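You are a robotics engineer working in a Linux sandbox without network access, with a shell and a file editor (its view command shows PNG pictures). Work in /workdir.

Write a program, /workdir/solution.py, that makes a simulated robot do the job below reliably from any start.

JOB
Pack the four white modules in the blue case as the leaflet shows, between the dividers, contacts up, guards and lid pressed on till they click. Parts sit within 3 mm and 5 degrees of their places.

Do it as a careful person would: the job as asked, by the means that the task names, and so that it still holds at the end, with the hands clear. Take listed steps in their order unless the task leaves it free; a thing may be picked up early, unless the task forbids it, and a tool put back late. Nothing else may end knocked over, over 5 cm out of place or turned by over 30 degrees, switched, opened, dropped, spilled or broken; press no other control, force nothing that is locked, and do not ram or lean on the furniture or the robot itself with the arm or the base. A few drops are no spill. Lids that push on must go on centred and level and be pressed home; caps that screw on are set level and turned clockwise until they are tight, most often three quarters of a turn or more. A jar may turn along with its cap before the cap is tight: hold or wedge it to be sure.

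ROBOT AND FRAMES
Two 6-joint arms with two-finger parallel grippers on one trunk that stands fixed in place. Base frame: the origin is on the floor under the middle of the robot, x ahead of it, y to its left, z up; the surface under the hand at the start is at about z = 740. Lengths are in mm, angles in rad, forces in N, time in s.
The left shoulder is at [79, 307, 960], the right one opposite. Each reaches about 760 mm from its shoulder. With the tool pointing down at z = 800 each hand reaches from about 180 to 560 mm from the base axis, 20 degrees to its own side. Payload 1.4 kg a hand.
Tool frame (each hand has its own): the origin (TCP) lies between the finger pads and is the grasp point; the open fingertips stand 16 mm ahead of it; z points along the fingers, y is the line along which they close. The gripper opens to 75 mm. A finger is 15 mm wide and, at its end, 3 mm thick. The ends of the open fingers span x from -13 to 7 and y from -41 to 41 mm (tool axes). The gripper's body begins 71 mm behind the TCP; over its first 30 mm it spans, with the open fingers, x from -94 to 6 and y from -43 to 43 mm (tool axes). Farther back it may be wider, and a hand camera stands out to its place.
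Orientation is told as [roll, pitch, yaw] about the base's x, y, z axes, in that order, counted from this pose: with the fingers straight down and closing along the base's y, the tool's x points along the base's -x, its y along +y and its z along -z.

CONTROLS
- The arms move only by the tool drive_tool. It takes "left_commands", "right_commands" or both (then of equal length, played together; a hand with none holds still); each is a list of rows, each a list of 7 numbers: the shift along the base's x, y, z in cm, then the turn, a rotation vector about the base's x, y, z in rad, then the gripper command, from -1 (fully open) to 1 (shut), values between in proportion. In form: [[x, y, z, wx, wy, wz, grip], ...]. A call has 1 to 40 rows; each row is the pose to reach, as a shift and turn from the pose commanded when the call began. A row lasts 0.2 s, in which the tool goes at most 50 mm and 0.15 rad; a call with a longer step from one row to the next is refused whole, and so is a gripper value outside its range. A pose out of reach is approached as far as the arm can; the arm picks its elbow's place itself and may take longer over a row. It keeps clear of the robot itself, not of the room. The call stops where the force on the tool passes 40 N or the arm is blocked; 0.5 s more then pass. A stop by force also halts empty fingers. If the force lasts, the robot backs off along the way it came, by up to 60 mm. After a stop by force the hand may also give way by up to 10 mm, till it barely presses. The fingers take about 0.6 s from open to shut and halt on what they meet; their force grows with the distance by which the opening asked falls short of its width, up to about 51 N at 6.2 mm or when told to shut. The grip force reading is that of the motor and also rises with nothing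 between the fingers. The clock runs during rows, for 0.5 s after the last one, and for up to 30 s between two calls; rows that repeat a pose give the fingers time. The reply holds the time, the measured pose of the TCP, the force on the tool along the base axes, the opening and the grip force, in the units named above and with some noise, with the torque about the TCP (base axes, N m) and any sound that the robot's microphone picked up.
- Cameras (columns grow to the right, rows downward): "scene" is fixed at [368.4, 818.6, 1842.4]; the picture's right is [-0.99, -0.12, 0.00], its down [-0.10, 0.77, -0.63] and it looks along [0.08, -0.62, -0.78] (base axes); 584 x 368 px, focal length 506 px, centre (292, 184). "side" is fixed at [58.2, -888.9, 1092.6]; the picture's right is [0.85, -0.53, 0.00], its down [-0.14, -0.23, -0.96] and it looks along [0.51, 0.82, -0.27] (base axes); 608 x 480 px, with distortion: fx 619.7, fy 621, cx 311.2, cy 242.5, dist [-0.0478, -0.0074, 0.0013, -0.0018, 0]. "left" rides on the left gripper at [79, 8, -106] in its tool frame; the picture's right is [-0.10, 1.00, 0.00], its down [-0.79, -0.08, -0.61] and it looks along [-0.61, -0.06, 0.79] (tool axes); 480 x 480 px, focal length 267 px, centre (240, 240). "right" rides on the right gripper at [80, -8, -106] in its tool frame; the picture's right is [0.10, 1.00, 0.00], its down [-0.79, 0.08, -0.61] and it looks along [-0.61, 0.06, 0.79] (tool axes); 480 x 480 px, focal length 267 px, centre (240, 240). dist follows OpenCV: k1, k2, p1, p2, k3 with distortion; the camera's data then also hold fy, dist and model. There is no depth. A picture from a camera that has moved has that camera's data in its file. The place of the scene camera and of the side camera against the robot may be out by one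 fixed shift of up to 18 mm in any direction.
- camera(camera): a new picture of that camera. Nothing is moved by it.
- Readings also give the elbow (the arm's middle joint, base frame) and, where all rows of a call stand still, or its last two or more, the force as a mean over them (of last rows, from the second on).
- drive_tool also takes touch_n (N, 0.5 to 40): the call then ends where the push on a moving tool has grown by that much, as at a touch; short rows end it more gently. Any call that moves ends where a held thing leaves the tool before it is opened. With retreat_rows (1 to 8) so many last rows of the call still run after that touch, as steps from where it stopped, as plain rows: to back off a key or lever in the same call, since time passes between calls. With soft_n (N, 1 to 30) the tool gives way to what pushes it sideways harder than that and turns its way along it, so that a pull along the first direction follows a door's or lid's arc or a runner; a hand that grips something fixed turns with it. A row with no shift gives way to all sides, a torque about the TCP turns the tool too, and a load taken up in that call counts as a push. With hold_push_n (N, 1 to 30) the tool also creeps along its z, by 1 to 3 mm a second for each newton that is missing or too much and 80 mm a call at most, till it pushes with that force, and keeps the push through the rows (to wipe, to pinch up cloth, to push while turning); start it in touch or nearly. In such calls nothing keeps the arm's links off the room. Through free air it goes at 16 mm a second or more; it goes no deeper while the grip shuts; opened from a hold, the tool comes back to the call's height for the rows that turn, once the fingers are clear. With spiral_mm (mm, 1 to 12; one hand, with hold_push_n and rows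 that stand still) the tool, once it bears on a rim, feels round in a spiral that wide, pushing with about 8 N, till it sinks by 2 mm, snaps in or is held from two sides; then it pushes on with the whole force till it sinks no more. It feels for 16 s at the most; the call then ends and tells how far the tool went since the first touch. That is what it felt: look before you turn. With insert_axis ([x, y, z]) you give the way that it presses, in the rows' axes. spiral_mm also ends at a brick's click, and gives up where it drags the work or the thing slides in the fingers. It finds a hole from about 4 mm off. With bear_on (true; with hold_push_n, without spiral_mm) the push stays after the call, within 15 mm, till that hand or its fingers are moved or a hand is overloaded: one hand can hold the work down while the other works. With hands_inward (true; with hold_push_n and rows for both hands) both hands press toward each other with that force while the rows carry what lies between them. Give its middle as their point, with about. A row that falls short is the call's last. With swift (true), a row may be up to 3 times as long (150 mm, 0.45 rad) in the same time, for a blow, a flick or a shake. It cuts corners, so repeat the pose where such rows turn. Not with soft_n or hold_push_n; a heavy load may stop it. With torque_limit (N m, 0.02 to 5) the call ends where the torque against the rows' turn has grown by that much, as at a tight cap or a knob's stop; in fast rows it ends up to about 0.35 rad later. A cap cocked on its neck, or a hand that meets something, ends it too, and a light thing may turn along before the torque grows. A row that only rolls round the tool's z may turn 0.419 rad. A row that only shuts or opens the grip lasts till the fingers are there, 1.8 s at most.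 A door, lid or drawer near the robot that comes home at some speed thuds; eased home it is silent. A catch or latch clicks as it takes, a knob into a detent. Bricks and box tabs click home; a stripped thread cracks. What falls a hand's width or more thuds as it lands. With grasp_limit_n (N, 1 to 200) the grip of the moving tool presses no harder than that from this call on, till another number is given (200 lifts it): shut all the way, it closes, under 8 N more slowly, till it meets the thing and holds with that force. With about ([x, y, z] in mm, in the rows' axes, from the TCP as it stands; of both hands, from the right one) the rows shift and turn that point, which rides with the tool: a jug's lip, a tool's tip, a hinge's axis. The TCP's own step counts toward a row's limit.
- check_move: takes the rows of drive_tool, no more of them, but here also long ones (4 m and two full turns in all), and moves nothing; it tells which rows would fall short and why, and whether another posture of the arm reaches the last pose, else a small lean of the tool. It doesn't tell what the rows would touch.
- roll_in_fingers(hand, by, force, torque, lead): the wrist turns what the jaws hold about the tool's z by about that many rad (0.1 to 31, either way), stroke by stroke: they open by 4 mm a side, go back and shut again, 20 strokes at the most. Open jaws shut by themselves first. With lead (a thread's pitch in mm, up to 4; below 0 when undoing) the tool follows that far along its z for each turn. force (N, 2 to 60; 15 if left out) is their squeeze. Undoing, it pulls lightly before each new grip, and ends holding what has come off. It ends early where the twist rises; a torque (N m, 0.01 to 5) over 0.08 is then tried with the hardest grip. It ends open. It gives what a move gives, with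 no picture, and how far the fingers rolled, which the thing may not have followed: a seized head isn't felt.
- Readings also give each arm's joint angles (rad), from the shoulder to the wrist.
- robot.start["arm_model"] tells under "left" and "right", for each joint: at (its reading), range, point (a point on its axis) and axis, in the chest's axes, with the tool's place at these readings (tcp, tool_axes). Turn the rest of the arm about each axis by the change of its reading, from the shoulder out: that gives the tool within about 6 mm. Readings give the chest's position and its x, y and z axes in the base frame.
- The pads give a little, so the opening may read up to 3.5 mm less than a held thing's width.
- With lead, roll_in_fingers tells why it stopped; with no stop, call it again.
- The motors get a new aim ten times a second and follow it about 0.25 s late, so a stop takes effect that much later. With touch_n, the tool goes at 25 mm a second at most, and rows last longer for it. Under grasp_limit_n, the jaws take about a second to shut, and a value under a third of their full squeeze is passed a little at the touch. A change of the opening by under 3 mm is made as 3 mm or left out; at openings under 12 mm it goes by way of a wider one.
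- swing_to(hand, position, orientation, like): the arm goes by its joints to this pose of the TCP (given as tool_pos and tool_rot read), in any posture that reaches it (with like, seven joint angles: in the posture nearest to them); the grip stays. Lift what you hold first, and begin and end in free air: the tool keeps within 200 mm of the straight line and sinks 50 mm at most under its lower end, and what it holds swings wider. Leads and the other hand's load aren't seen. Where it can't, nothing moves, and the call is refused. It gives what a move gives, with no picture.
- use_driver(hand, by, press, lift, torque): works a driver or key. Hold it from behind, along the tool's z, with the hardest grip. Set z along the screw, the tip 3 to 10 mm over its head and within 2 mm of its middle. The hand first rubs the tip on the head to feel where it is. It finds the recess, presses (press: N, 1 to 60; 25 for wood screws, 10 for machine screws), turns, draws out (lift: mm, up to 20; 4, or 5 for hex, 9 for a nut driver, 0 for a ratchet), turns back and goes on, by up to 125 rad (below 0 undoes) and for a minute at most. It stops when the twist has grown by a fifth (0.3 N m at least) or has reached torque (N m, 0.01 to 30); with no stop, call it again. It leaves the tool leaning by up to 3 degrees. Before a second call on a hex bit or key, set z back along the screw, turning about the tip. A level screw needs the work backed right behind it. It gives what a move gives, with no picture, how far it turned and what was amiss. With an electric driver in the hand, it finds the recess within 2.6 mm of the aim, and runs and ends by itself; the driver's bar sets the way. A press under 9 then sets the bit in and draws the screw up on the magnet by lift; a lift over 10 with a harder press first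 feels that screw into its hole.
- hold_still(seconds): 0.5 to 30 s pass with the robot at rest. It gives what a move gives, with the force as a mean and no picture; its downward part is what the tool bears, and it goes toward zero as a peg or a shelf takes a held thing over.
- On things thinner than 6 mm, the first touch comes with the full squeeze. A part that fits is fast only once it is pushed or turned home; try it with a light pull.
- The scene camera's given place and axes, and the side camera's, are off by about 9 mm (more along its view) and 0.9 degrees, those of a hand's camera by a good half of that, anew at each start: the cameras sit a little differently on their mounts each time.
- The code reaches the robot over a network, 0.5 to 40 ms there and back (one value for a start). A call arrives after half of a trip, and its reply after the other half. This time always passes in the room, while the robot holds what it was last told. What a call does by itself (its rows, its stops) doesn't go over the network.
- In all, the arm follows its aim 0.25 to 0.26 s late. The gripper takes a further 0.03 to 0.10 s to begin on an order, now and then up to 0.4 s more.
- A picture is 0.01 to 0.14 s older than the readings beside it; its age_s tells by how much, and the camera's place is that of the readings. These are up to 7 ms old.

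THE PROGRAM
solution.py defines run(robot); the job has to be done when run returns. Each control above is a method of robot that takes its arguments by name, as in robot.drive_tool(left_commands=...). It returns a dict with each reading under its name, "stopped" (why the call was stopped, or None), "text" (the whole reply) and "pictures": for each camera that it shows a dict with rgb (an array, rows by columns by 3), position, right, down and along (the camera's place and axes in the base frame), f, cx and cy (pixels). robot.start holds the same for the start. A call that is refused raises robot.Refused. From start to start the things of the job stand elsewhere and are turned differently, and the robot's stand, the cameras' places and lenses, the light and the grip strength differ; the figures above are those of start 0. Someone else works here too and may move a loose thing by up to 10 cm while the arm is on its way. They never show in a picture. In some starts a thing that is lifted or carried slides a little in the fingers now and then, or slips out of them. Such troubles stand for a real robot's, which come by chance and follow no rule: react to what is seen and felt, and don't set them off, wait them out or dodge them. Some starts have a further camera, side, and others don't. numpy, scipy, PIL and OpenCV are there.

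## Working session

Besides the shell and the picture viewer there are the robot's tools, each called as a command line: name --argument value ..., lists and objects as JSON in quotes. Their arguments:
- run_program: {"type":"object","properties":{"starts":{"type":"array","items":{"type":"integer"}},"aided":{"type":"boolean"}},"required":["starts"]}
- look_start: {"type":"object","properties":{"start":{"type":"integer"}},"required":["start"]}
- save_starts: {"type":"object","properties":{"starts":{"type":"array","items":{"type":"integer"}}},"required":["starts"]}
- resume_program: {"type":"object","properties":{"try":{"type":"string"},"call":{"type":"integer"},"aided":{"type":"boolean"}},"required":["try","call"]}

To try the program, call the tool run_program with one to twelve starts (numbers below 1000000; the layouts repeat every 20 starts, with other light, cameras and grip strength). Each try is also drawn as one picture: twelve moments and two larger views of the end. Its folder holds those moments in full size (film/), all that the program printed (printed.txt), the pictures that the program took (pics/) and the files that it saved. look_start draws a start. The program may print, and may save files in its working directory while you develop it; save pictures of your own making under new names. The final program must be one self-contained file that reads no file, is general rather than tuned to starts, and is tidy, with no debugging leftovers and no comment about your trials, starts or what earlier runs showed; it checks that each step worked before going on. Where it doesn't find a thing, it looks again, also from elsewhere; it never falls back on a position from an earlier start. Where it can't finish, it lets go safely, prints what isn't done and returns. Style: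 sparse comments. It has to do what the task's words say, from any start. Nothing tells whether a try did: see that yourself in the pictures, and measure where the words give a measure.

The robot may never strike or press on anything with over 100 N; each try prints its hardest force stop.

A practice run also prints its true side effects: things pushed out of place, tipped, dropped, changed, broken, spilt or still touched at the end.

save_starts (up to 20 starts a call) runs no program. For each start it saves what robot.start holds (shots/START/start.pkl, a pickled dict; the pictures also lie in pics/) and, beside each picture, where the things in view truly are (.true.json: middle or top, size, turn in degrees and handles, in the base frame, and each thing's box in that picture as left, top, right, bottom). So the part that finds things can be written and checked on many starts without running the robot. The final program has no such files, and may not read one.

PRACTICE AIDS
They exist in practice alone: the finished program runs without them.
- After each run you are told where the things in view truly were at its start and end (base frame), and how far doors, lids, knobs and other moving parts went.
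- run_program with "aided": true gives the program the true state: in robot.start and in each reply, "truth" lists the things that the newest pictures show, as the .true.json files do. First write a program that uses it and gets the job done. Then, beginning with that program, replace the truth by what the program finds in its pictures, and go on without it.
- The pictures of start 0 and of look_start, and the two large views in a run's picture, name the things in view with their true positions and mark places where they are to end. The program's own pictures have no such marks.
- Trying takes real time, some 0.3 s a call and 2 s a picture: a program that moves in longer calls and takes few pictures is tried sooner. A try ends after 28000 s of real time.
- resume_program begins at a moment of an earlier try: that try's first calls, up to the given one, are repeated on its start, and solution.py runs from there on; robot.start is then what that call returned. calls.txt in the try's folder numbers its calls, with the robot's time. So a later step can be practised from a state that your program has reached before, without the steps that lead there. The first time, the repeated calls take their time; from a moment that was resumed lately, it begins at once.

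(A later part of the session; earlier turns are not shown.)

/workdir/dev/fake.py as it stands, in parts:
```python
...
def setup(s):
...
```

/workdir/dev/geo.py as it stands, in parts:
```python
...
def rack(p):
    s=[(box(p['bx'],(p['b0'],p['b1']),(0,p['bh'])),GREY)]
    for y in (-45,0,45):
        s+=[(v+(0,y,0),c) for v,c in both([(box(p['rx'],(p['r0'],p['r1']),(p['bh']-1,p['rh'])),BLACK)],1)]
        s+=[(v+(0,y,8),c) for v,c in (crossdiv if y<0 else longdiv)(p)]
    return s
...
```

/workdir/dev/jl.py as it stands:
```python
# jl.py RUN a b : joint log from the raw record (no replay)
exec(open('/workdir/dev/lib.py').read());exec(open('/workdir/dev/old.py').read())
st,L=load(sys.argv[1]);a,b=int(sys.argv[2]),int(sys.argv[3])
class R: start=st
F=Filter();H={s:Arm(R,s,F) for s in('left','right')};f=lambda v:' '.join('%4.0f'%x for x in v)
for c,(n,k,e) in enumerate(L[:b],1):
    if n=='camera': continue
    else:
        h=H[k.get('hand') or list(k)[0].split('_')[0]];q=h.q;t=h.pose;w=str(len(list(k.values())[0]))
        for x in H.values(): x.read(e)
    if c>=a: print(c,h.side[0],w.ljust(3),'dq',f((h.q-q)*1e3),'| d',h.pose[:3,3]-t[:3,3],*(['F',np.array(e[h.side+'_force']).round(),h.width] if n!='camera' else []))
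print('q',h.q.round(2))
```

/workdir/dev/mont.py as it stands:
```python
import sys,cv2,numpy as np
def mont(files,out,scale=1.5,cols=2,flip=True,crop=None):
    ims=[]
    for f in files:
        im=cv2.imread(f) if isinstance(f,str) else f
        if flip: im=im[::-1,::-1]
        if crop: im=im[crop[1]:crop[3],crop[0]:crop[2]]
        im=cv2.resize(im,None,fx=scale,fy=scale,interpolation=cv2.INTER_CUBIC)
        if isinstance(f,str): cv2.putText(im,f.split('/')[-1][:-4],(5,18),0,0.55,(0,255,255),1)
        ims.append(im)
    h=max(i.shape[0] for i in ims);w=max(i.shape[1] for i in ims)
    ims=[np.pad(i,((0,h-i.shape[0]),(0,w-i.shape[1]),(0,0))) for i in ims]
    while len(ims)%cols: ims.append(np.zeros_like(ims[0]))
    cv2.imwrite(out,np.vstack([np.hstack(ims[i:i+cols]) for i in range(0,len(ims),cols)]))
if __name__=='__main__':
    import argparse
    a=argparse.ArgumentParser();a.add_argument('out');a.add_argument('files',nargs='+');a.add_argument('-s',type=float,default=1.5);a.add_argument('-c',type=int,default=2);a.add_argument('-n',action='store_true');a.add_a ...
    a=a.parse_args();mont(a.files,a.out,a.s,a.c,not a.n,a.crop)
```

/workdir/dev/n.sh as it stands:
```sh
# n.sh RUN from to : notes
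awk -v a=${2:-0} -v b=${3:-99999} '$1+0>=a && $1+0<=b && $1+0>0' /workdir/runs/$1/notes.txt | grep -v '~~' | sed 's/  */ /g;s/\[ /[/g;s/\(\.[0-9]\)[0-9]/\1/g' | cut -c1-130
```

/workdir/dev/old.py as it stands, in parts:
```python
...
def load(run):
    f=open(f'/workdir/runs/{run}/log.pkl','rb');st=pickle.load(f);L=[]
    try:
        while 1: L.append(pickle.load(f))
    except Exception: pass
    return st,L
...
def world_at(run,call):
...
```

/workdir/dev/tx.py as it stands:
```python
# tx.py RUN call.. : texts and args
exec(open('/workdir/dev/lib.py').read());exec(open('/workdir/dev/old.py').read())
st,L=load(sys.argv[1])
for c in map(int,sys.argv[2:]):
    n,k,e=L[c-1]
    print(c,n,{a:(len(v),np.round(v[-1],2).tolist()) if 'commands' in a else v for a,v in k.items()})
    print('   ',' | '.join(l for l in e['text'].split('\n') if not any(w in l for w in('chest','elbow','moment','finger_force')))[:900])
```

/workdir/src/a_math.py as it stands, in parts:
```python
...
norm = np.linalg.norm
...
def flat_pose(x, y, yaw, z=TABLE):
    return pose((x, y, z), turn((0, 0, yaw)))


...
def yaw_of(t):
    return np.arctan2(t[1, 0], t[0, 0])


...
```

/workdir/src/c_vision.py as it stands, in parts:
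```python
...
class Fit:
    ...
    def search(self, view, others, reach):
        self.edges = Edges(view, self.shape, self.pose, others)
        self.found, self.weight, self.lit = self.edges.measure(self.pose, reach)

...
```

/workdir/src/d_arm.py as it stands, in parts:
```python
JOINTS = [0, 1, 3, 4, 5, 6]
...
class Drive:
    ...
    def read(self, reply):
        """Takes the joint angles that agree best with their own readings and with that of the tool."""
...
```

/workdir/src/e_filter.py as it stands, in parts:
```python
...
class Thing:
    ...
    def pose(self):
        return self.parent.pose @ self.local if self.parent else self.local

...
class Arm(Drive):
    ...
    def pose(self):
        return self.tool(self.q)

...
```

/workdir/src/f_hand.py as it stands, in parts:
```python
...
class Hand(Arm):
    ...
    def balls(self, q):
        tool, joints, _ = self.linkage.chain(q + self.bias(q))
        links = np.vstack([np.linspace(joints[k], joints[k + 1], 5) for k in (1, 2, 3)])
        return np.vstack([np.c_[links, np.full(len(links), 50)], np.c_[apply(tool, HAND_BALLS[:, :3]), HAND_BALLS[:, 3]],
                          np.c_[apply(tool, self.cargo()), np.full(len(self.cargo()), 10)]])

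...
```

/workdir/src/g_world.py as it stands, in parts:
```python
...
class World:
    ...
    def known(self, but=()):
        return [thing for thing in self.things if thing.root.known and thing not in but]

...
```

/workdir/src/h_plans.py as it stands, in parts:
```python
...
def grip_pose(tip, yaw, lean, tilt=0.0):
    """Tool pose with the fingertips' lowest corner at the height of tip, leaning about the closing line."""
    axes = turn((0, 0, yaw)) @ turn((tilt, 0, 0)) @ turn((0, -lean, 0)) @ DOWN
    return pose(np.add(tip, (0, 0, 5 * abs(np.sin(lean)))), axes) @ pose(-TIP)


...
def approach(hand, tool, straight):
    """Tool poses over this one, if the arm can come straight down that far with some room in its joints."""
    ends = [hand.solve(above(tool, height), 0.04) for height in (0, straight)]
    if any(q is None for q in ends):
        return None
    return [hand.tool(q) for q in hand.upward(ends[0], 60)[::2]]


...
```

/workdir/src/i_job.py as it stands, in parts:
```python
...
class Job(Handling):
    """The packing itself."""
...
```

```bash
cd /workdir; cat dev/lib.py | head -40; cat dev/fake.py; grep -h "PACK long" runs/019_*/notes.txt runs/018_*/notes.txt | sed 's/  */ /g' | cut -c1-90
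```

```text
import glob,pickle,sys,time,os
sys.path.insert(0,'/workdir/dev')
for f in sorted(glob.glob('/workdir/src/*.py')): exec(compile(open(f).read(),f,'exec'))
np.set_printoptions(precision=1,suppress=True,linewidth=170)
from mont import mont
from layouts import layout
def draw(view,fits,scale=2):
    im=cv2.resize(view.rgb.astype(np.uint8)[:,:,::-1],None,fx=scale,fy=scale,interpolation=cv2.INTER_CUBIC)
    im=np.clip(255*(im/255.)**.75,0,255).astype(np.uint8)
    for f in fits:
        px=view.project(apply(f.pose,f.edges.points));off=f.edges.residuals(f.pose,f.found)[0]
        for p,w,o in zip(px,f.weight,off):
            col=(0,255,0) if w>0 and abs(o)<.5 else (0,255,255) if w>0 and abs(o)<1 else (255,0,255) if w>0 else (0,0,255)
            cv2.circle(im,tuple(np.round(((p+.5)*scale-.5)*8).astype(int)),6,col,-1,cv2.LINE_AA,3)
    return im[::-1,::-1].copy()
def label(fits): return ' '.join('%s%d/%d'%(f.shape.name[:2],f.hits,f.expected) for f in fits if f.expected)
def picture(view,fits,text,scale=1.1,crop=None):
    im=draw(view,fits,scale)
    if crop: im=im[int(crop[1]*scale):int(crop[3]*scale),int(crop[0]*scale):int(crop[2]*scale)].copy()
    cv2.putText(im,text,(5,18),0,.45,(0,255,255));return im
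# kinematic dry run of planner on true layouts (no vision)
exec(open('/workdir/dev/lib.py').read())
NAMES={'case':'transit case','lid':'case lid','module':'white module','guard':'contact guard','long divider':'long divider','cross divider':'cross divider'}
def note(*a):
    if a[0]=='MISHAP': raise AssertionError(a[1])
    if VERB and a[0].isupper(): print('  ',*[np.round(x,2).tolist() if isinstance(x,np.ndarray) else x.shape.name if isinstance(x,Thing) else [y.shape.name for y in x] if isinstance(x,list) else x for x in a])
VERB='-v' in sys.argv
def follow(self,path,free=True,**o):
    for q in path:
        STAT['gap']=min(STAT['gap'],gap(self.balls(q),self.other.balls(self.other.q)))
    self.q=np.array(path[-1]);STAT['rows']+=len(path);return True
Hand.follow=follow;Hand.play=lambda s,*a,**k:True;Hand.align=lambda s,*a,**k:True;Hand.feed=lambda s,t,h,*a,**k:(setattr(s,"q",s.upward(s.solve(t,-.06),h)[-1]),True)[1]
def sink(s,h,p,force=3):
    if s.held and s.held.shape in(GUARD,MODULE) and h<TABLE: h=TABLE
    s.q=s.q+SHOULDER*(apply(s.pose,p)[2]-h)/s.lever(s.q);return True
Hand.sink=sink;Hand.holds=lambda s:True;Hand.reply=collections.defaultdict(int);Hand.anchor=lambda s:setattr(s,'adrift',False)
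Hand.push=lambda s,*a:setattr(s,'clicks',1)
Job.look=lambda s,*a,**k:collections.defaultdict(lambda:True);Job.snap=lambda s,h:None;Job.study=lambda s,*a:None;Job.survey=lambda s:None
for nm in('set_aside','drag','post_watcher'):
    def w(old,nm):
        def f(*a,**k): STAT[nm]=STAT.get(nm,0)+1;assert STAT[nm]<30;return old(*a,**k)
        return f
    setattr(Job,nm,w(getattr(Job,nm),nm))
_pc=plan_carry
def plan_carry(w,t,*a,**k):
    p=_pc(w,t,*a,**k)
    if p: r=p.grasp[:3,2];STAT['leans'].append('%s%s%d/%d'%(t[0].shape.name[0],p.hand.side[0].upper(),np.degrees(np.arcsin(abs(r[0])))+.5,np.degrees(np.arcsin(abs(r[1])))+.5))
    return p
_pw=plan_watch
def plan_watch(*a):
    q=_pw(*a);STAT['blind']=STAT.get('blind',0)+(q is None);return q
def setup(s):
    class R: start=pickle.load(open(f'/workdir/shots/{s}/start.pkl','rb'))
    J=Job(R);L=layout(s)
    for t in J.things:
        if t.shape in(RACK,LONG,CROSS): continue
        u=[u for u in L if u['name']==NAMES[t.shape.name]]
        if not u: print('missing',t.shape.name);continue
        L.remove(u[0]);t.put(None,flat_pose(*u[0]['centre'][:2],np.radians(u[0]['yaw'])),SHIFTED)
    c=[u for u in L if u['name']=='cross divider'][0]['centre'];J.rack.put(None,flat_pose(c[0]+45,c[1],-np.pi/2),SHIFTED);J.front=c[0]-240;J.ends=[c[1]-840,c[1]+330]
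    for h in J.hands: h.q=h.home;h.adrift=False
    J.calibrate=lambda:None
    return J
if __name__=='__main__':
  for s in [int(a) for a in sys.argv[1:] if a!='-v'] or range(20):
    STAT=dict(gap=999,rows=0,leans=[]);J=setup(s);t0=time.time()
    try: J.work();r='ok'
    except (Mishap,AssertionError) as e: r=repr(e)
    print(s,r,'gap %.0f aside %d drag %d blind %d %.0fs'%(STAT['gap'],STAT.get('set_aside',0),STAT.get('drag',0),STAT.get('blind',0),time.time()-t0),' '.join(l for l in STAT['leans'] if not l.endswith('L0/0') and not l.endswith('R0/0')),flush=True)
88 PACK long divider left [592.26 169.07 748.51] [-0. -0.22 3.13]
144 PACK long divider left [637.19 166.29 748.82] [-0.22 -0.38 3.09]
115 PACK long divider left [536.28 145.04 748.47] [0. 0. 0.]
119 PACK long divider left [536.28 145.04 748.47] [0. 0. 0.]
89 PACK long divider left [594.24 131.51 748.23] [-0. -0.22 3.13]
151 PACK long divider left [639.54 131.08 748.39] [ 0.29 -0.42 -0.06]
89 PACK long divider left [498.45 91.21 748.39] [0. 0. 0.]
109 PACK long divider left [541.2 125.42 748.74] [0. 0. 3.14]
167 PACK long divider left [585.91 122.96 748.66] [-0. -0.22 3.13]
100 PACK long divider left [538.67 10.19 748.17] [ 0.07 -0.42 -0.01]
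154 PACK long divider left [583.78 5.61 748.43] [ 0.19 -0.56 -0.05]
149 PACK long divider right [494.21 -3.8 748.08] [-0.22 0.11 -3.13]
195 PACK long divider right [539.02 -1.69 747.9 ] [0.07 0.14 0. ]
103 PACK long divider left [604.21 183.9 748.37] [-0. -0.22 3.13]
67 PACK long divider left [535.91 232.25 748.25] [0. 0. 0.]
116 PACK long divider left [579.65 232.99 748.4 ] [0. 0. 3.14]
91 PACK long divider left [540.59 120.85 748.1 ] [0. 0. 3.14]
142 PACK long divider left [584.83 122.19 748.3 ] [-0.22 -0.11 3.13]
87 PACK long divider left [599.74 168.97 748.05] [-0. -0.22 3.13]
131 PACK long divider left [643.65 165.15 748.61] [-0. -0.46 3.11]
121 PACK long divider left [592.94 132.01 748.54] [-0. -0.22 3.13]
170 PACK long divider left [640.04 129.89 748.88] [ 0.29 -0.42 -0.06]
155 PACK long divider right [493.09 -4.5 748.03] [-0.22 0.11 -3.13]
208 PACK long divider right [537.55 -0.41 748.28] [0.07 0.14 0. ]
80 PACK long divider left [592.39 175.43 748.18] [-0. -0.11 3.14]
161 PACK long divider left [637.05 174.65 748.47] [-0. -0.38 3.12]
```

```bash
cd /workdir; for r in 018_start34 019_start40 019_start45 019_start47 019_start53 018_start25 019_start58 019_start57; do grep -E "PACK long|pick error" runs/$r/notes.txt | grep -A1 "PACK long" | grep -v -e "--" | paste - - | sed 's/  */ /g' | awk -v r=$r '{print r,$0}' ; done | cut -c1-130 > /tmp/l.txt; cat /tmp/l.txt; python3 - <<'E'
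exec(open('/workdir/dev/lib.py').read());exec(open('/workdir/dev/old.py').read())
import re
cur=None
for l in open('/tmp/l.txt'):
    r=l.split()[0];c=int(re.search(r'(\d+) pick error',l).group(1)) if 'pick error' in l else None
    if c is None: continue
    if r!=cur: st,L=load(r);cur=r
    side='left' if 'left' in l else 'right';out=[];p0=np.array(L[c-1][2][side+'_tool_pos'])
    for n,k,e in L[c:c+11]:
        if n=='camera': break
        out.append('%s%d/%.0f/%.0f'%('G' if 'grasp_limit_n' in k else '',e[side+'_tool_pos'][2]-p0[2],e[side+'_force'][2],e[side+'_gripper_width']))
    print(r,p0[:2].round(),' '.join(out))
E
```

```text
018_start34 80 PACK long divider left [592.39 175.43 748.18] [-0. -0.11 3.14]	86 pick error [-0.56 1.23 2.93 -0. 0. -0. ]
018_start34 161 PACK long divider left [637.05 174.65 748.47] [-0. -0.38 3.12]	173 pick error [-0. 1.57 2.76 -0. -0. 0. ]
019_start40 88 PACK long divider left [592.26 169.07 748.51] [-0. -0.22 3.13]	97 pick error [-0.2 0.29 1.95 0. 0.01 -0. ]
019_start40 144 PACK long divider left [637.19 166.29 748.82] [-0.22 -0.38 3.09]	158 pick error [-0.51 0.69 0.04 -0. 0. -0.01]
019_start45 89 PACK long divider left [594.24 131.51 748.23] [-0. -0.22 3.13]	98 pick error [ 0.21 -1.31 -0.27 0.01 0. -0. ]
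019_start45 151 PACK long divider left [639.54 131.08 748.39] [ 0.29 -0.42 -0.06]	161 pick error [ 1.44 -1.4 2.1 0. 0. 0. ]
019_start47 109 PACK long divider left [541.2 125.42 748.74] [0. 0. 3.14]	118 pick error [-0.31 -0.46 1.07 -0. 0. -0. ]
019_start47 167 PACK long divider left [585.91 122.96 748.66] [-0. -0.22 3.13]	181 pick error [ 0.08 0.55 0.67 -0. -0. 0. ]
019_start53 67 PACK long divider left [535.91 232.25 748.25] [0. 0. 0.]	77 pick error [ 1.02 -1.41 2.68 0. 0. -0. ]
019_start53 116 PACK long divider left [579.65 232.99 748.4 ] [0. 0. 3.14]	129 pick error [ 0.04 0.32 2.19 -0. -0.01 0. ]
018_start25 121 PACK long divider left [592.94 132.01 748.54] [-0. -0.22 3.13]	129 pick error [ 0.23 -1.68 1.83 0. 0. -0. ]
018_start25 170 PACK long divider left [640.04 129.89 748.88] [ 0.29 -0.42 -0.06]	182 pick error [ 1.19 0.02 1.5 -0. -0.01 -0. ]
019_start58 87 PACK long divider left [599.74 168.97 748.05] [-0. -0.22 3.13]	96 pick error [-0.39 1.24 3.14 -0.01 0. -0. ]
019_start58 131 PACK long divider left [643.65 165.15 748.61] [-0. -0.46 3.11]	141 pick error [ 0.55 1.69 -0.18 -0.01 -0. 0. ]
019_start57 91 PACK long divider left [540.59 120.85 748.1 ] [0. 0. 3.14]	97 pick error [ 0.46 -1.06 -0.01 0. 0. -0. ]
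019_start57 142 PACK long divider left [584.83 122.19 748.3 ] [-0.22 -0.11 3.13]	150 pick error [-0.12 -0.56 -0.5 0.01 -0.01 0. ]
018_start34 [590. 179.] 3/1/27 G-2/-0/3 G-2/-1/3 13/-1/3 13/-0/3 G13/0/2 13/0/2 84/-1/2 64/1/2 63/1/2
018_start34 [631. 180.] 1/-2/27 G1/1/5 G1/0/5 3/-11/5 3/-8/5 4/-8/5 92/-2/3 99/0/3 G109/1/2 107/0/2 86/0/2
019_start40 [596. 182.] 0/0/26 G0/0/3 G0/-0/3 2/-8/3 4/-12/3 50/-1/3 49/-0/3 G49/-0/2 49/-1/2 87/1/2 57/-0/2
019_start40 [640. 184.] 3/-1/27 G3/4/4 G3/4/4 5/-8/4 28/-1/3 38/1/3 G37/-0/2 36/-0/2 95/0/2 60/1/2 59/1/2
019_start45 [596. 132.] 0/-0/26 G0/0/3 G0/-0/3 1/-10/3 6/-7/3 43/-1/3 41/-1/3 G41/-1/2 41/-1/2 87/0/2 54/-0/2
019_start45 [634. 137.] 0/0/27 G0/0/6 G0/1/6 6/-7/5 22/-3/4 29/-1/3 G29/0/2 63/2/2
019_start47 [546. 131.] 0/-1/27 G0/-0/3 G0/-0/3 10/-1/3 10/-2/3 22/-2/3 22/-0/3 G23/-1/2 23/-2/2 80/0/2 58/1/2
019_start47 [589. 132.] 0/-0/27 G0/1/3 G0/-0/3 1/-8/3 14/-2/3 22/-1/3 19/-1/3 G19/-1/2 80/0/2 52/0/2
019_start53 [543. 226.] 1/0/27 G0/0/3 G0/1/3 5/-2/3 18/-2/3 17/-1/3 G17/-0/2 17/-0/2 55/1/2 54/1/2
019_start53 [593. 228.] 0/0/27 G0/1/3 G0/-0/3 20/-1/3 28/0/3 G28/0/3 79/0/3 55/1/3
018_start25 [596. 132.] 4/1/27 G3/3/3 G3/2/3 4/-6/3 17/-3/3 20/-2/2 20/-0/2 G20/-2/2 20/-0/2 83/1/2 65/-0/2
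018_start25 [636. 136.] 1/0/28 G1/1/5 G1/-0/5 4/-8/5 40/-2/3 42/0/3 G42/-0/2 62/1/2
019_start58 [591. 179.] 0/-0/26 G0/1/3 G0/1/3 1/-10/3 5/-7/3 38/-1/3 40/0/3 G40/-0/3 39/-1/3 84/-0/2 61/2/2
019_start58 [634. 178.] 0/0/27 G0/1/5 G0/1/5 0/-6/5 1/-9/5 2/-13/5 94/1/0 115/-2/0 115/-0/0 115/-1/0 115/1/0
019_start57 [544. 125.] 0/-0/27 G0/0/3 G0/0/3 11/-2/3 12/-1/3 25/-2/3 24/-0/3 G24/-1/2 24/-0/2 83/-0/2 60/1/2
019_start57 [588. 129.] 0/-1/27 G1/0/3 G1/1/3 7/-2/3 29/-1/3 22/-0/3 G21/-1/3 96/-0/3 68/0/3
```

```bash
cd /workdir; cat > dev/t12.py <<'E'
exec(open('/workdir/dev/fake.py').read().split("if __name__")[0])
J=setup(0)
for s in range(20):
    J=setup(s);print(s,J.rack.pose[:2,3].round(),end='; ')
print()
for x,y in((644,165),(640,130),(584,5),(594,131)):
  for hand in J.hands:
    print(x,y,hand.side)
    for off in (0,40,-40,80,-80):
        row=[]
        for lean in (-80,-70,-60,-50,-40,-30,-15,0,15,30,40,50,60,70,80):
            best='  .'
            for tilt,yaw in itertools.product((0,2,-2,4,-4,6,-6,8,-8,11,-11,14,-14,17,-17),(0,np.pi)):
                g=grip_pose((off,0,33),yaw,np.radians(lean)*np.cos(yaw),np.radians(tilt))
                if approach(hand,flat_pose(x,y,np.pi/2,748)@g,14): best='%3d'%abs(tilt);break
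            row.append(best)
        if set(row)!={'  .'}: print('  off%4d'%off,*row)
E
python3 dev/t12.py
```

```text
0 [595. 180.]; 1 [595. 180.]; 2 [595. 230.]; 3 [545. 130.]; 4 [595. 230.]; 5 [595. 130.]; 6 [495.  80.]; 7 [545. 130.]; 8 [595. 180.]; 9 [545.  30.]; 10 [545. 230.]; 11 [495. -20.]; 12 [595. 180.]; 13 [545. 230.]; 14 [595. 180.]; 15 [495. -20.]; 16 [595. 180.]; 17 [545. 130.]; 18 [595. 180.]; 19 [595. 180.]; 
644 165 left
  off   0   .   .  17  14  14  14  17  17   .   .   .   .   .   .   .
  off  40   .   .   .  17  14  14  17  17  17   .   .   .   .   .   .
  off -40   .  17  14  14  14  17  17   .   .   .   .   .   .   .   .
  off  80   .   .   .   .  17  14  14  14  17   .   .   .   .   .   .
  off -80  14  14  14  14  17  17  17   .   .   .   .   .   .   .   .
644 165 right
640 130 left
  off   0   .  17  14  14  14  14  14  17   .   .   .   .   .   .   .
  off  40   .   .  17  14  14  14  14  17   .   .   .   .   .   .   .
  off -40  14  14  14  14  14  17  17   .   .   .   .   .   .   .   .
  off  80   .   .   .  17  14  14  14  14  17   .   .   .   .   .   .
  off -80   8  11  14  14  17  17   .   .   .   .   .   .   .   .   .
640 130 right
  off -80   .   .   .   .   .   .   .   .   .   .   .   .   .  17  14
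584 5 left
  off   0   0   0   0   0   0   4   .   .   .   .   .   .   .   .   .
  off  40   0   0   0   0   0   2   6   .   .   .   .   .   .   .   .
  off -40   0   0   0   4  11  14   .   .   .   .   .   .   .   .   .
  off  80   0   0   0   0   0   0   4   8   .   .   .   .   .   .   .
  off -80   0   0   2   8  14   .   .   .   .   .   .   .   .   .   .
584 5 right
  off   0   .   .   .   .   .   .   .   .   .   4   0   2   0   0   0
  off  40   .   .   .   .   .   .   .   .   .  17  11   6   0   0   0
  off -40   .   .   .   .   .   .   .   .   6   2   0   0   0   0   0
  off  80   .   .   .   .   .   .   .   .   .   .  17  11   4   0   0
  off -80   .   .   .   .   .   .   .   8   4   0   0   0   0   0   0
594 131 left
  off   0   4   0   0   2   2   2   4   6  11   .   .   .   .   .   .
  off  40   .   6   2   2   2   2   4   6   8   .   .   .   .   .   .
  off -40   0   0   0   0   2   2   6  11   .   .   .   .   .   .   .
  off  80   .   .   6   4   4   4   4   4   6  11   .   .   .   .   .
  off -80   0   0   0   0   2   4   8   .   .   .   .   .   .   .   .
594 131 right
  off   0   .   .   .   .   .   .   .   .   .   .   .   .  14   8   0
  off  40   .   .   .   .   .   .   .   .   .   .   .   .   .   .  17
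  off -40   .   .   .   .   .   .   .   .   .   .   .  14   8   0   0
  off -80   .   .   .   .   .   .   .   .   .   .  14   8   4   0   0
```

```bash
cd /workdir; for r in runs/01[3-9]_*; do grep -H -E "left the tool|DROPPED|thud" $r/notes.txt 2>/dev/null| sed 's/runs.//;s/.notes.txt//;s/  */ /g' | cut -c1-130; done; python3 dev/jl.py 019_start40 411 420 | cut -c1-110; grep -c . runs/019_start40/calls.txt
```

```text
018_start31:110 TEXT heard: thud
018_start31:135 TEXT heard: thud, thud
019_start40:419 STOPPED stopped in row 7 (right hand): the held thing left the tool; the commanded pose is now the measured one
019_start40:421 DROPPED module [ 444.03 -362.67 788.27]
019_start47:83 STOPPED stopped in row 36 (left hand): the held thing left the tool; the commanded pose is now the measured one
019_start47:83 DROPPED guard [477.43 373.86 796.28]
019_start49:533 STOPPED stopped in row 12 (left hand): the held thing left the tool; the commanded pose is now the measured one
019_start49:533 DROPPED guard [493.88 242.84 833.25]
019_start52:55 STOPPED stopped in row 16 (left hand): the held thing left the tool; the commanded pose is now the measured one
019_start52:55 TEXT heard: thud
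019_start52:55 DROPPED guard [417.54 57.69 827.17]
019_start58:148 STOPPED stopped in row 4 (left hand): the held thing left the tool; the commanded pose is now the measured one
019_start58:148 DROPPED long divider [708.58 152.57 849.37]
411 r 3   dq   -0   -0   -0   -0   -4   -0 | d [0.2 0.6 0.1] F [-1. -0.  0.] 56.6
412 r 3   dq    0   -0   -0   -2   -2    0 | d [0.2 0.4 0. ] F [ 2. -0. -0.] 56.6
413 r 3   dq   -0    2    1   -2    0   -0 | d [ 0.3 -0.  -0.4] F [-2. -0.  0.] 56.6
414 r 3   dq    1   12    0   -1    2    0 | d [-1.8  0.2 -4.7] F [-2.  1.  1.] 56.6
415 r 3   dq   -0   -2   -1    1    0   -0 | d [ 0.1 -0.   0.3] F [1. 1. 0.] 56.6
416 r 2   dq   -0    0   -0   -0    0   -0 | d [0. 0. 0.] F [ 0.  0. -0.] 31.8
417 r 2   dq    0    0    0    0    0    0 | d [0. 0. 0.] F [ 0. -0.  1.] 31.8
418 l 18  dq -1004  288 -590 1137  -31 -346 | d [-28.5 262.6  45.6] F [-2. -2. -1.] 18.7
419 r 40  dq    0  -67  -90  156   -2    0 | d [ 0.8 -0.1 48.7] F [ 1.  0. -2.] 0.0
420 l 5   dq    5  -17  -78   87    2    2 | d [-1.5 -0.5 22.9] F [ 0. -0. -2.] 18.7
q [-0.2 -0.1  1.9  1.3  1.6 -0.2]
824
```

```bash
cd /workdir; bash dev/n.sh 019_start43 60 125 | cut -c1-140 | head -30; bash dev/n.sh 019_start52 85 112| cut -c1-140 | head; python3 dev/tx.py 019_start43 116 117| cut -c1-800; cat > dev/t13.py <<'E'
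exec(open('/workdir/dev/lib.py').read());exec(open('/workdir/dev/old.py').read())
for run,c in(('019_start43',116),('019_start52',108)):
    J,v=world_at(run,c);st,L=load(run)
    for h in J.hands:
        h.read(L[c-1][2]);print(h.side,h.q.round(2),h.pose[:3,3],h.width)
    a,b=J.left.balls(J.left.q),J.right.balls(J.right.q)
    d=norm(a[:,None,:3]-b[:,:3],axis=2)-a[:,None,3]-b[:,3];i,j=np.unravel_index(d.argmin(),d.shape);print(d.min(),i,j,a[i],b[j])
E
python3 dev/t13.py
```

```text
71 SLIDE right [[505.1 -163.6 -1.5] [425.0 -84.3 -1.5] [345. -5. -1.5]] [guard]
71 ASIDE guard left [374.2 20.6] [296. 210.] [0. 0. 0.]
85 pick error [-0.9 -0.5 -0.7 -0. -0. 0. ]
97 SLIDE right [[504.4 -163.1 -1.5] [424.7 -84.0 -1.5] [345. -5. -1.5]] []
105 pick error [-0.7 -0.4 -0.4 0. -0. -0. ]
115 PACK long divider left [536.2 145.0 748.4] [0. 0. 0.]
116 TEXT left hand out of reach, approached as far as the arm can: row 23 (row 23: the arm would meet the other arm; short by 11.0
116 MISHAP the left arm did not get to its aim
117 TEXT left hand out of reach, approached as far as the arm can: row 1 (row 1: the arm would meet the other arm; short by 6.0 mm
117 MISHAP the left arm did not get to its aim
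119 PACK long divider left [536.2 145.0 748.4] [0. 0. 0.]
120 TEXT left hand out of reach, approached as far as the arm can: row 5 (row 5: the arm would meet the other arm; short by 3.0 mm
120 MISHAP the left arm did not get to its aim
121 TEXT left hand out of reach, approached as far as the arm can: row 1 (row 1: the arm would meet the other arm; short by 7.0 mm
121 MISHAP the left arm did not get to its aim
122 TEXT left hand out of reach, approached as far as the arm can: row 1 (row 1: the arm would meet the other arm; short by 8.0 mm
122 MISHAP the left arm did not get to its aim
123 TEXT left hand out of reach, approached as far as the arm can: row 1 (row 1: the arm would meet the other arm; short by 7.0 mm
123 MISHAP the left arm did not get to its aim
123 elf.pack, LONG, self.case, pose((0, y, 4.5)))
123 real 325.1 cpu 37.1
85 SLIDE right [[581.6 -110.2 -0.7] [487.3 -57.6 -1.1] [393. -5. -1.5]] []
94 pick error [-0.3 0.0 0.8 -0. 0. -0. ]
103 PACK long divider left [604.2 183.9 748.3] [-0. -0.2 3.1]
108 TEXT left hand out of reach, approached as far as the arm can: row 3 (row 3: the arm would meet the other arm; short by 4.0 mm
108 MISHAP the left arm did not get to its aim
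109 TEXT left hand out of reach, approached as far as the arm can: row 1 (row 1: the arm would meet the other arm; short by 11.0 m
109 MISHAP the left arm did not get to its aim
110 TEXT left hand out of reach, approached as far as the arm can: row 1 (row 1: the arm would meet the other arm; short by 11.0 m
110 MISHAP the left arm did not get to its aim
111 TEXT left hand out of reach, approached as far as the arm can: row 1 (row 1: the arm would meet the other arm; short by 11.0 m
116 drive_tool {'left_commands': (27, [29.2, -23.67, -12.66, 0.08, -0.04, -1.54, 0.28])}
    time_s: 227.3 | left_tool_pos: [545.3, 141.4, 863.4] | left_tool_rot: [0.084, -0.024, -1.466] | left_force: [-6.9, 2.8, -0.4] | left_gripper_width: 26.8 | left_joint angles: [0.398, 1.136, 0.0, 0.546, 1.375, 1.59, -1.068] | left hand out of reach, approached as far as the arm can: row 23 (row 23: the arm would meet the other arm; short by 11.0 mm and 0.035 rad) | right_tool_pos: [297.9, -22.8, 877.3] | right_tool_rot: [0.032, 0.052, 1.55] | right_force: [-0.2, -1.4, -2.3] | right_gripper_width: 18.7 | right_joint angles: [0.934, 0.606, 0.0, 1.456, 1.141, 1.576, -0.614] | left joints allow a turn about the tool's z of: [0.873, 0.0]
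117 drive_tool {'left_commands': (6, [0.53, -0.12, 4.14, -0.03, -0.06, 0.0, 0.28])}
    time_s: 228.1 | left_tool_pos: [544.8, 140.7, 862.2] | left_tool_rot: [0.08, -0.023, -1.47] | left_force: [2.1, -0.3, 1.1] | left_gripper_width: 26.8 | left_joint angles: [0.4, 1.145, 0.0, 0.534, 1.384, 1.59, -1.07] | left hand out of reach, approached as far as the arm can: row 1 (row 1: the arm would meet the other arm; short by 6.0 mm and 0.017 rad) | right_tool_pos: [297.7, -23.5, 877.4] | right_tool_rot: [0.032, 0.054, 1.548] | right_force: [-0.1, -0.8, -2.2] | right_gripper_width: 18.7 | right_joint angles: [0.932, 0.606, 0.0, 1.456, 1.145, 1.576, -0.614] | left joints allow a turn about the tool's z of: [0.873, 0.0]
left [ 0.4  1.1  0.6  1.4  1.6 -1.1] [535.9 164.6 862.2] 26.8
right [ 0.9  0.6  1.5  1.1  1.6 -0.6] [291.4 -12.  877.9] 18.7
61.97291247039354 6 12 [ 362.1  187.7 1078.5   50. ] [ 296.4   39.7 1079.3   50. ]
left [0.1 1.2 0.7 1.2 1.6 1.8] [603.  184.4 818.7] 25.9
right [ 1.   1.1  0.7  1.5  1.6 -0.6] [336.4  57.4 863.2] 19.5
48.61017366610392 6 12 [ 382.5  255.6 1062.4   50. ] [ 344.   112.1 1063.8   50. ]
```

```bash
cd /workdir; cat > dev/t14.py <<'E'
exec(open('/workdir/dev/lib.py').read());exec(open('/workdir/dev/old.py').read())
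for run in sorted(os.path.basename(r) for r in glob.glob('/workdir/runs/01[89]_*')):
    st,L=load(run)
    class R: start=st
    J=Job(R);best={}
    for c,(n,k,e) in enumerate(L,1):
        if n=='camera' : continue
        a,b=[h.balls(np.array(e[h.side+'_joint angles'])[JOINTS])[:20] for h in J.hands]
        d=norm(a[:,None,:3]-b[:,:3],axis=2)-a[:,None,3]-b[:,3]
        bad='other arm' in e['text']
        for nm,x in(('LL',d[:15,:15].min()),('LH',min(d[:15,15:].min(),d[15:,:15].min())),('HH',d[15:,15:].min())):
            key=nm+'!'*bad
            if x<best.get(key,(999,))[0]: best[key]=(round(x),c)
    print(run,best)
E
python3 dev/t14.py; grep -h -o "row [0-9]*: [a-z' ]*" runs/01[3-9]_*/notes.txt | sed 's/row [0-9]*: //' | sort | uniq -c; python3 dev/tx.py 019_start51 628 | cut -c1-900;  python3 dev/tx.py 019_start40 685 | cut -c1-900; bash dev/n.sh 019_start40 660 720 | cut -c1-120;  bash dev/n.sh 019_start51 615 635 | cut -c1-120
```

```text
018_start20 {'LL': (244, 15), 'LH': (228, 15), 'HH': (194, 15)}
018_start25 {'LL': (119, 552), 'LH': (36, 552), 'HH': (16, 581)}
018_start31 {'LL': (97, 540), 'LH': (26, 234), 'HH': (1, 554)}
018_start34 {'LL': (80, 286), 'LH': (29, 679), 'HH': (6, 347)}
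019_start40 {'LL': (54, 91), 'LH': (27, 774), 'HH': (5, 774)}
019_start43 {'LL': (51, 118), 'LH': (60, 118), 'HH': (101, 118), 'LL!': (49, 121), 'LH!': (54, 121), 'HH!': (99, 120)}
019_start45 {'LL': (132, 464), 'LH': (48, 464), 'HH': (17, 447)}
019_start46 {'LL': (77, 90), 'LH': (7, 100), 'HH': (11, 90)}
019_start47 {'LL': (119, 307), 'LH': (35, 307), 'HH': (7, 351)}
019_start49 {'LL': (124, 372), 'LH': (46, 361), 'HH': (5, 326)}
019_start51 {'LL': (115, 544), 'LH': (39, 270), 'HH': (5, 604)}
019_start52 {'LL': (50, 104), 'LH': (56, 106), 'HH': (129, 104), 'LL!': (51, 108), 'LH!': (55, 108), 'HH!': (134, 113)}
019_start53 {'LL': (95, 603), 'LH': (37, 542), 'HH': (11, 453)}
019_start55 {'LL': (238, 1), 'LH': (206, 2), 'HH': (189, 13)}
019_start57 {'LL': (110, 100), 'LH': (41, 279), 'HH': (10, 279)}
019_start58 {'LL': (132, 129), 'LH': (45, 124), 'HH': (19, 116)}
     12 the arm would meet the other arm
628 drive_tool {'left_commands': (4, [-0.6, 0.75, -1.61, 0.02, 0.02, 0.0, 1.0])}
    time_s: 987.7 | left_tool_pos: [295.3, -111.3, 821.7] | left_tool_rot: [0.033, -0.065, -1.592] | left_force: [0.3, 0.1, 5.2] | left_gripper_width: 38.1 | left_joint angles: [1.094, 1.018, 0.0, 0.932, 1.121, 1.569, -0.496] | right_tool_pos: [278.1, -272.1, 941.5] | right_tool_rot: [0.962, -0.366, 0.08] | right_force: [-0.1, 0.1, -1.2] | right_gripper_width: 53.8 | right_joint angles: [-0.428, 0.147, 0.0, 2.1, 1.285, 0.616, -0.904] | left joints allow a turn about the tool's z of: [1.571, -2.618] | stops so far: 1 | stopped in row 4 (left hand): the arm was blocked; the commanded pose is now the measured one
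685 drive_tool {'left_commands': (4, [-0.59, 0.26, -1.28, 0.0, 0.02, -0.0, 1.0])}
    time_s: 1063.9 | left_tool_pos: [358.5, 57.4, 806.0] | left_tool_rot: [-0.025, 0.005, -1.48] | left_force: [1.7, -1.5, 4.2] | left_gripper_width: 38.0 | left_joint angles: [0.752, 0.724, 0.0, 1.545, 0.892, 1.557, -0.728] | right_tool_pos: [293.1, -205.1, 967.7] | right_tool_rot: [-0.101, -0.881, 1.237] | right_force: [0.0, -0.4, -1.5] | right_gripper_width: 48.8 | right_joint angles: [0.035, -0.49, 0.0, 2.389, 0.712, 0.824, -0.942] | left joints allow a turn about the tool's z of: [1.222, -2.967] | stops so far: 1, the hardest at 41 N | stopped in row 4 (left hand): the force on the tool passed its limit at 41 N (the readings are from after the stop); the commanded pose is now the measured one
663 hover [-0.5 -1.5 32.6 -8.4 -9.7 8.5]
667 near [-2.6 -1.1 18.2 -11.5 9.5 -9.2]
672 aligned [-0.5 -0.6 13.4 -8.9 -4.7 -2.1]
678 in True [3.3 1.6 1.6 10.6 -24.5 -2.5]
679 down [2.1 0.4 0.6 5.1 -19.1 -2.6]
680 push 5 [2.3 0.6 0.0 6.3 -20.3 -2.6] [1.4 -0.2 9.2]
681 push 10 [2.5 0.8 -0.5 7.5 -21.4 -2.6] [-2.0 0.8 12.3]
682 push 15 [2.4 0.7 -0.8 6.9 -20.9 -2.6] [0.2 0.0 17.9]
683 push 20 [2.6 0.9 -1.8 7.8 -21.7 -2.6] [-0.6 -1.0 23.2]
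684 push 25 [4.2 2.6 -4.5 13.3 -27.0 -2.8] [-0.1 -0.1 26.7]
685 STOPPED stopped in row 4 (left hand): the force on the tool passed its limit at 41 N (the readings are from after th
685 MISHAP the left arm did not get to its aim
692 hover [-1.3 1.3 47.9 3.5 17.5 -5.7]
695 near [-1.7 -2.6 17.5 -11.8 14.4 -2.4]
700 aligned [-0.7 -1.0 14.3 -2.2 9.0 -2.2 ]
705 in True [2.8 1.9 1.4 23.8 -12.0 -5.3]
706 down [2.5 0.3 0.4 12.2 -13.2 -5.5]
707 push 5 [2.7 0.8 -0.2 12.2 -13.2 -5.9] [-0.9 1.0 7.6]
708 push 10 [2.5 0.6 -0.6 11.5 -12.5 -6.0] [-0.8 0.9 13.3]
709 push 15 [2.3 1.1 -1.2 12.6 -13.6 -7.2] [-0.3 0.0 18.5]
710 push 20 [2.7 1.4 -2.1 13.1 -14.1 -7.2] [-1.3 -0.2 25.0]
711 push 25 [3.9 2.5 -3.6 15.0 -18.7 -5.6] [-1.3 0.3 27.5]
712 push 30 [4.9 4.1 -8.0 16.7 -27.5 -5.9] [-1.3 -1.5 32.8]
714 miss 713 l ca62/99 
714 MISHAP the guard is not seen in the fingers
717 hover [-1.5 -0.0 35.8 -4.4 2.6 -4.8 ]
720 near [-2.5 -0.9 17.2 -12.9 11.5 -5.3]
618 in True [-2.2 -0.2 3.2 -4.2 5.0 0.8]
622 down [-1.6 -0.2 -0.5 -2.7 4.5 -0.1]
623 push 5 [-1.6 -0.2 -0.5 -2.6 4.4 -0.1] [0.9 -3.2 10.6]
624 push 10 [-1.8 -0.3 -0.6 -3.1 4.8 -0.1] [2.3 -4.7 14.8]
625 push 15 [-2. -0.8 -1.4 -5.5 5.4 -0.1] [1.4 -1.2 17.6]
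626 push 20 [-2.4 -1.5 -3.6 -8.0 5.8 -0.1] [-0.1 -0.6 22.7]
627 push 25 [-3.5 -2.2 -5.0 -10.6 10.1 -0.2 ] [0.9 -2.2 29.1]
628 STOPPED stopped in row 4 (left hand): the arm was blocked; the commanded pose is now the measured one
628 MISHAP the left arm did not get to its aim
635 hover [-1.5 -0.5 34.2 -10.5 7.0 0.6 ]
```

```bash
cd /workdir; bash dev/n.sh 019_start55 | cut -c1-150 | head -24; cat > dev/t15.py <<'E'
exec(open('/workdir/dev/lib.py').read());exec(open('/workdir/dev/old.py').read())
J,v=world_at('019_start55',9999);print(J.front)
for t in J.known(): print(t.shape.name,t.pose[:2,3],round(yaw_of(t.pose),2),end='; ')
E
python3 dev/t15.py; python3 dev/fake.py 15 -v
```

```text
28 SLIDE right [[467.1 -302.4 -1.2] [326.0 -153.7 -1.4] [345. -5. -1.5]] [guard guard guard guard]
28 ASIDE guard left [332.5 -75.4] [360. 270.] [0. 0. 0.]
43 pick error [-1.1 -0.1 1.3 -0.0 0.0 0. ]
58 SLIDE right [[467.2 -301.7 -1.2] [326.1 -153.3 -1.4] [345. -5. -1.5]] [guard guard guard]
58 ASIDE guard left [337.4 9.8 ] [480. 250.] [0. 0. 0.]
68 pick error [0.6 -0.4 1.3 -0. 0.0 -0. ]
83 SLIDE right [[466.9 -301.5 -1.2] [325.9 -153.2 -1.4] [345. -5. -1.5]] [guard guard]
83 ASIDE guard left [431.9 131.8] [280. 190.] [0. 0. 0.]
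97 pick error [0.1 0.0 -0.4 -0.0 0.0 -0. ]
110 MISHAP there is no way to bring the case within reach
110 MISHAP there is no way to bring the case within reach
110 MISHAP there is no way to bring the case within reach
110 MISHAP there is no way to bring the case within reach
110 MISHAP there is no way to bring the case within reach
110 MISHAP there is no way to bring the case within reach
110 Traceback (most recent call last):
110 real 282.4 cpu 34.6
210.0
case [ 467.  -301.1] -1.27; lid [ 574.9 -580.5] -1.52; rack [492.   -8.3] -1.54; cross divider [446.8  -9.7] -1.54; long divider [491.8  -8.3] -1.54; long divider [536.9  -6.8] -1.54; module [ 292.2 -396. ] 0.57; module [ 382.3 -682.7] -0.11; module [ 280.5 -517. ] -0.09; module [ 404.4 -610.4] 0.16; guard [357.  271.4] -0.1; guard [476.2 249.9] -0.12; guard [279.9 189.7] -0.46; guard [ 309.1 -196.4] 0.18;    SLIDE right [[462.0, -311.0, -1.31], [323.5, -158.0, -1.44], [345.0, -5.0, -1.57]] ['guard', 'guard', 'guard', 'guard']
   ASIDE guard left [307.0, -201.0] [340.0, 230.0] [0.22, -0.11, -3.13]
   SLIDE right [[462.0, -311.0, -1.31], [323.5, -158.0, -1.44], [345.0, -5.0, -1.57]] ['guard', 'guard', 'guard']
   ASIDE guard left [334.0, -81.0] [480.0, 230.0] [0.0, 0.0, 0.0]
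   SLIDE right [[462.0, -311.0, -1.31], [323.5, -158.0, -1.44], [345.0, -5.0, -1.57]] ['guard', 'guard']
   ASIDE guard left [342.0, 3.0] [260.0, 170.0] [0.0, 0.0, 0.0]
   SLIDE right [[462.0, -311.0, -1.31], [358.5, -213.0, -1.44], [345.0, -25.0, -1.57]] ['guard']
   ASIDE guard left [440.0, 122.0] [420.0, 150.0] [0.0, 0.0, 0.0]
   SLIDE right [[462.0, -311.0, -1.31], [358.5, -223.0, -1.31], [345.0, -45.0, -1.57]] []
   PACK long divider right [495.0, -20.0, 748.0] [-0.22, 0.11, -3.13]
   PACK long divider right [540.0, -20.0, 748.0] [-0.65, 0.11, -3.06]
   PACK cross divider right [450.0, -20.0, 748.0] [0.0, 0.0, 3.14]
   PACK module right [284.0, -401.0, 740.0] [0.0, 0.0, 0.0]
   PACK module right [268.0, -521.0, 740.0] [0.0, 0.0, 0.0]
   PACK module right [388.0, -617.0, 740.0] [0.0, 0.0, 0.0]
   PACK module right [363.0, -688.0, 740.0] [0.22, -0.0, 3.13]
   PACK guard right [256.66, 172.17, 740.0] [0.0, 0.0, 0.0]
   PACK guard left [477.88, 230.35, 740.0] [0.0, 0.0, 0.0]
   PACK guard left [417.82, 150.91, 740.0] [0.0, 0.0, 0.0]
   PACK guard left [336.88, 230.78, 740.0] [0.0, 0.0, 3.14]
   RAKE [[559.0, -593.0, -1.55], [484.01, -581.81, -1.55], [409.02, -570.62, -1.55]] [0.47, -0.47, 1.52]
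   PACK lid right [421.02, -570.41, 740.0] [0.0, 0.0, 0.0]
15 ok gap 15 aside 4 drag 2 blind 0 8s gL8/4 lR8/4 lR24/4 mR8/0
```

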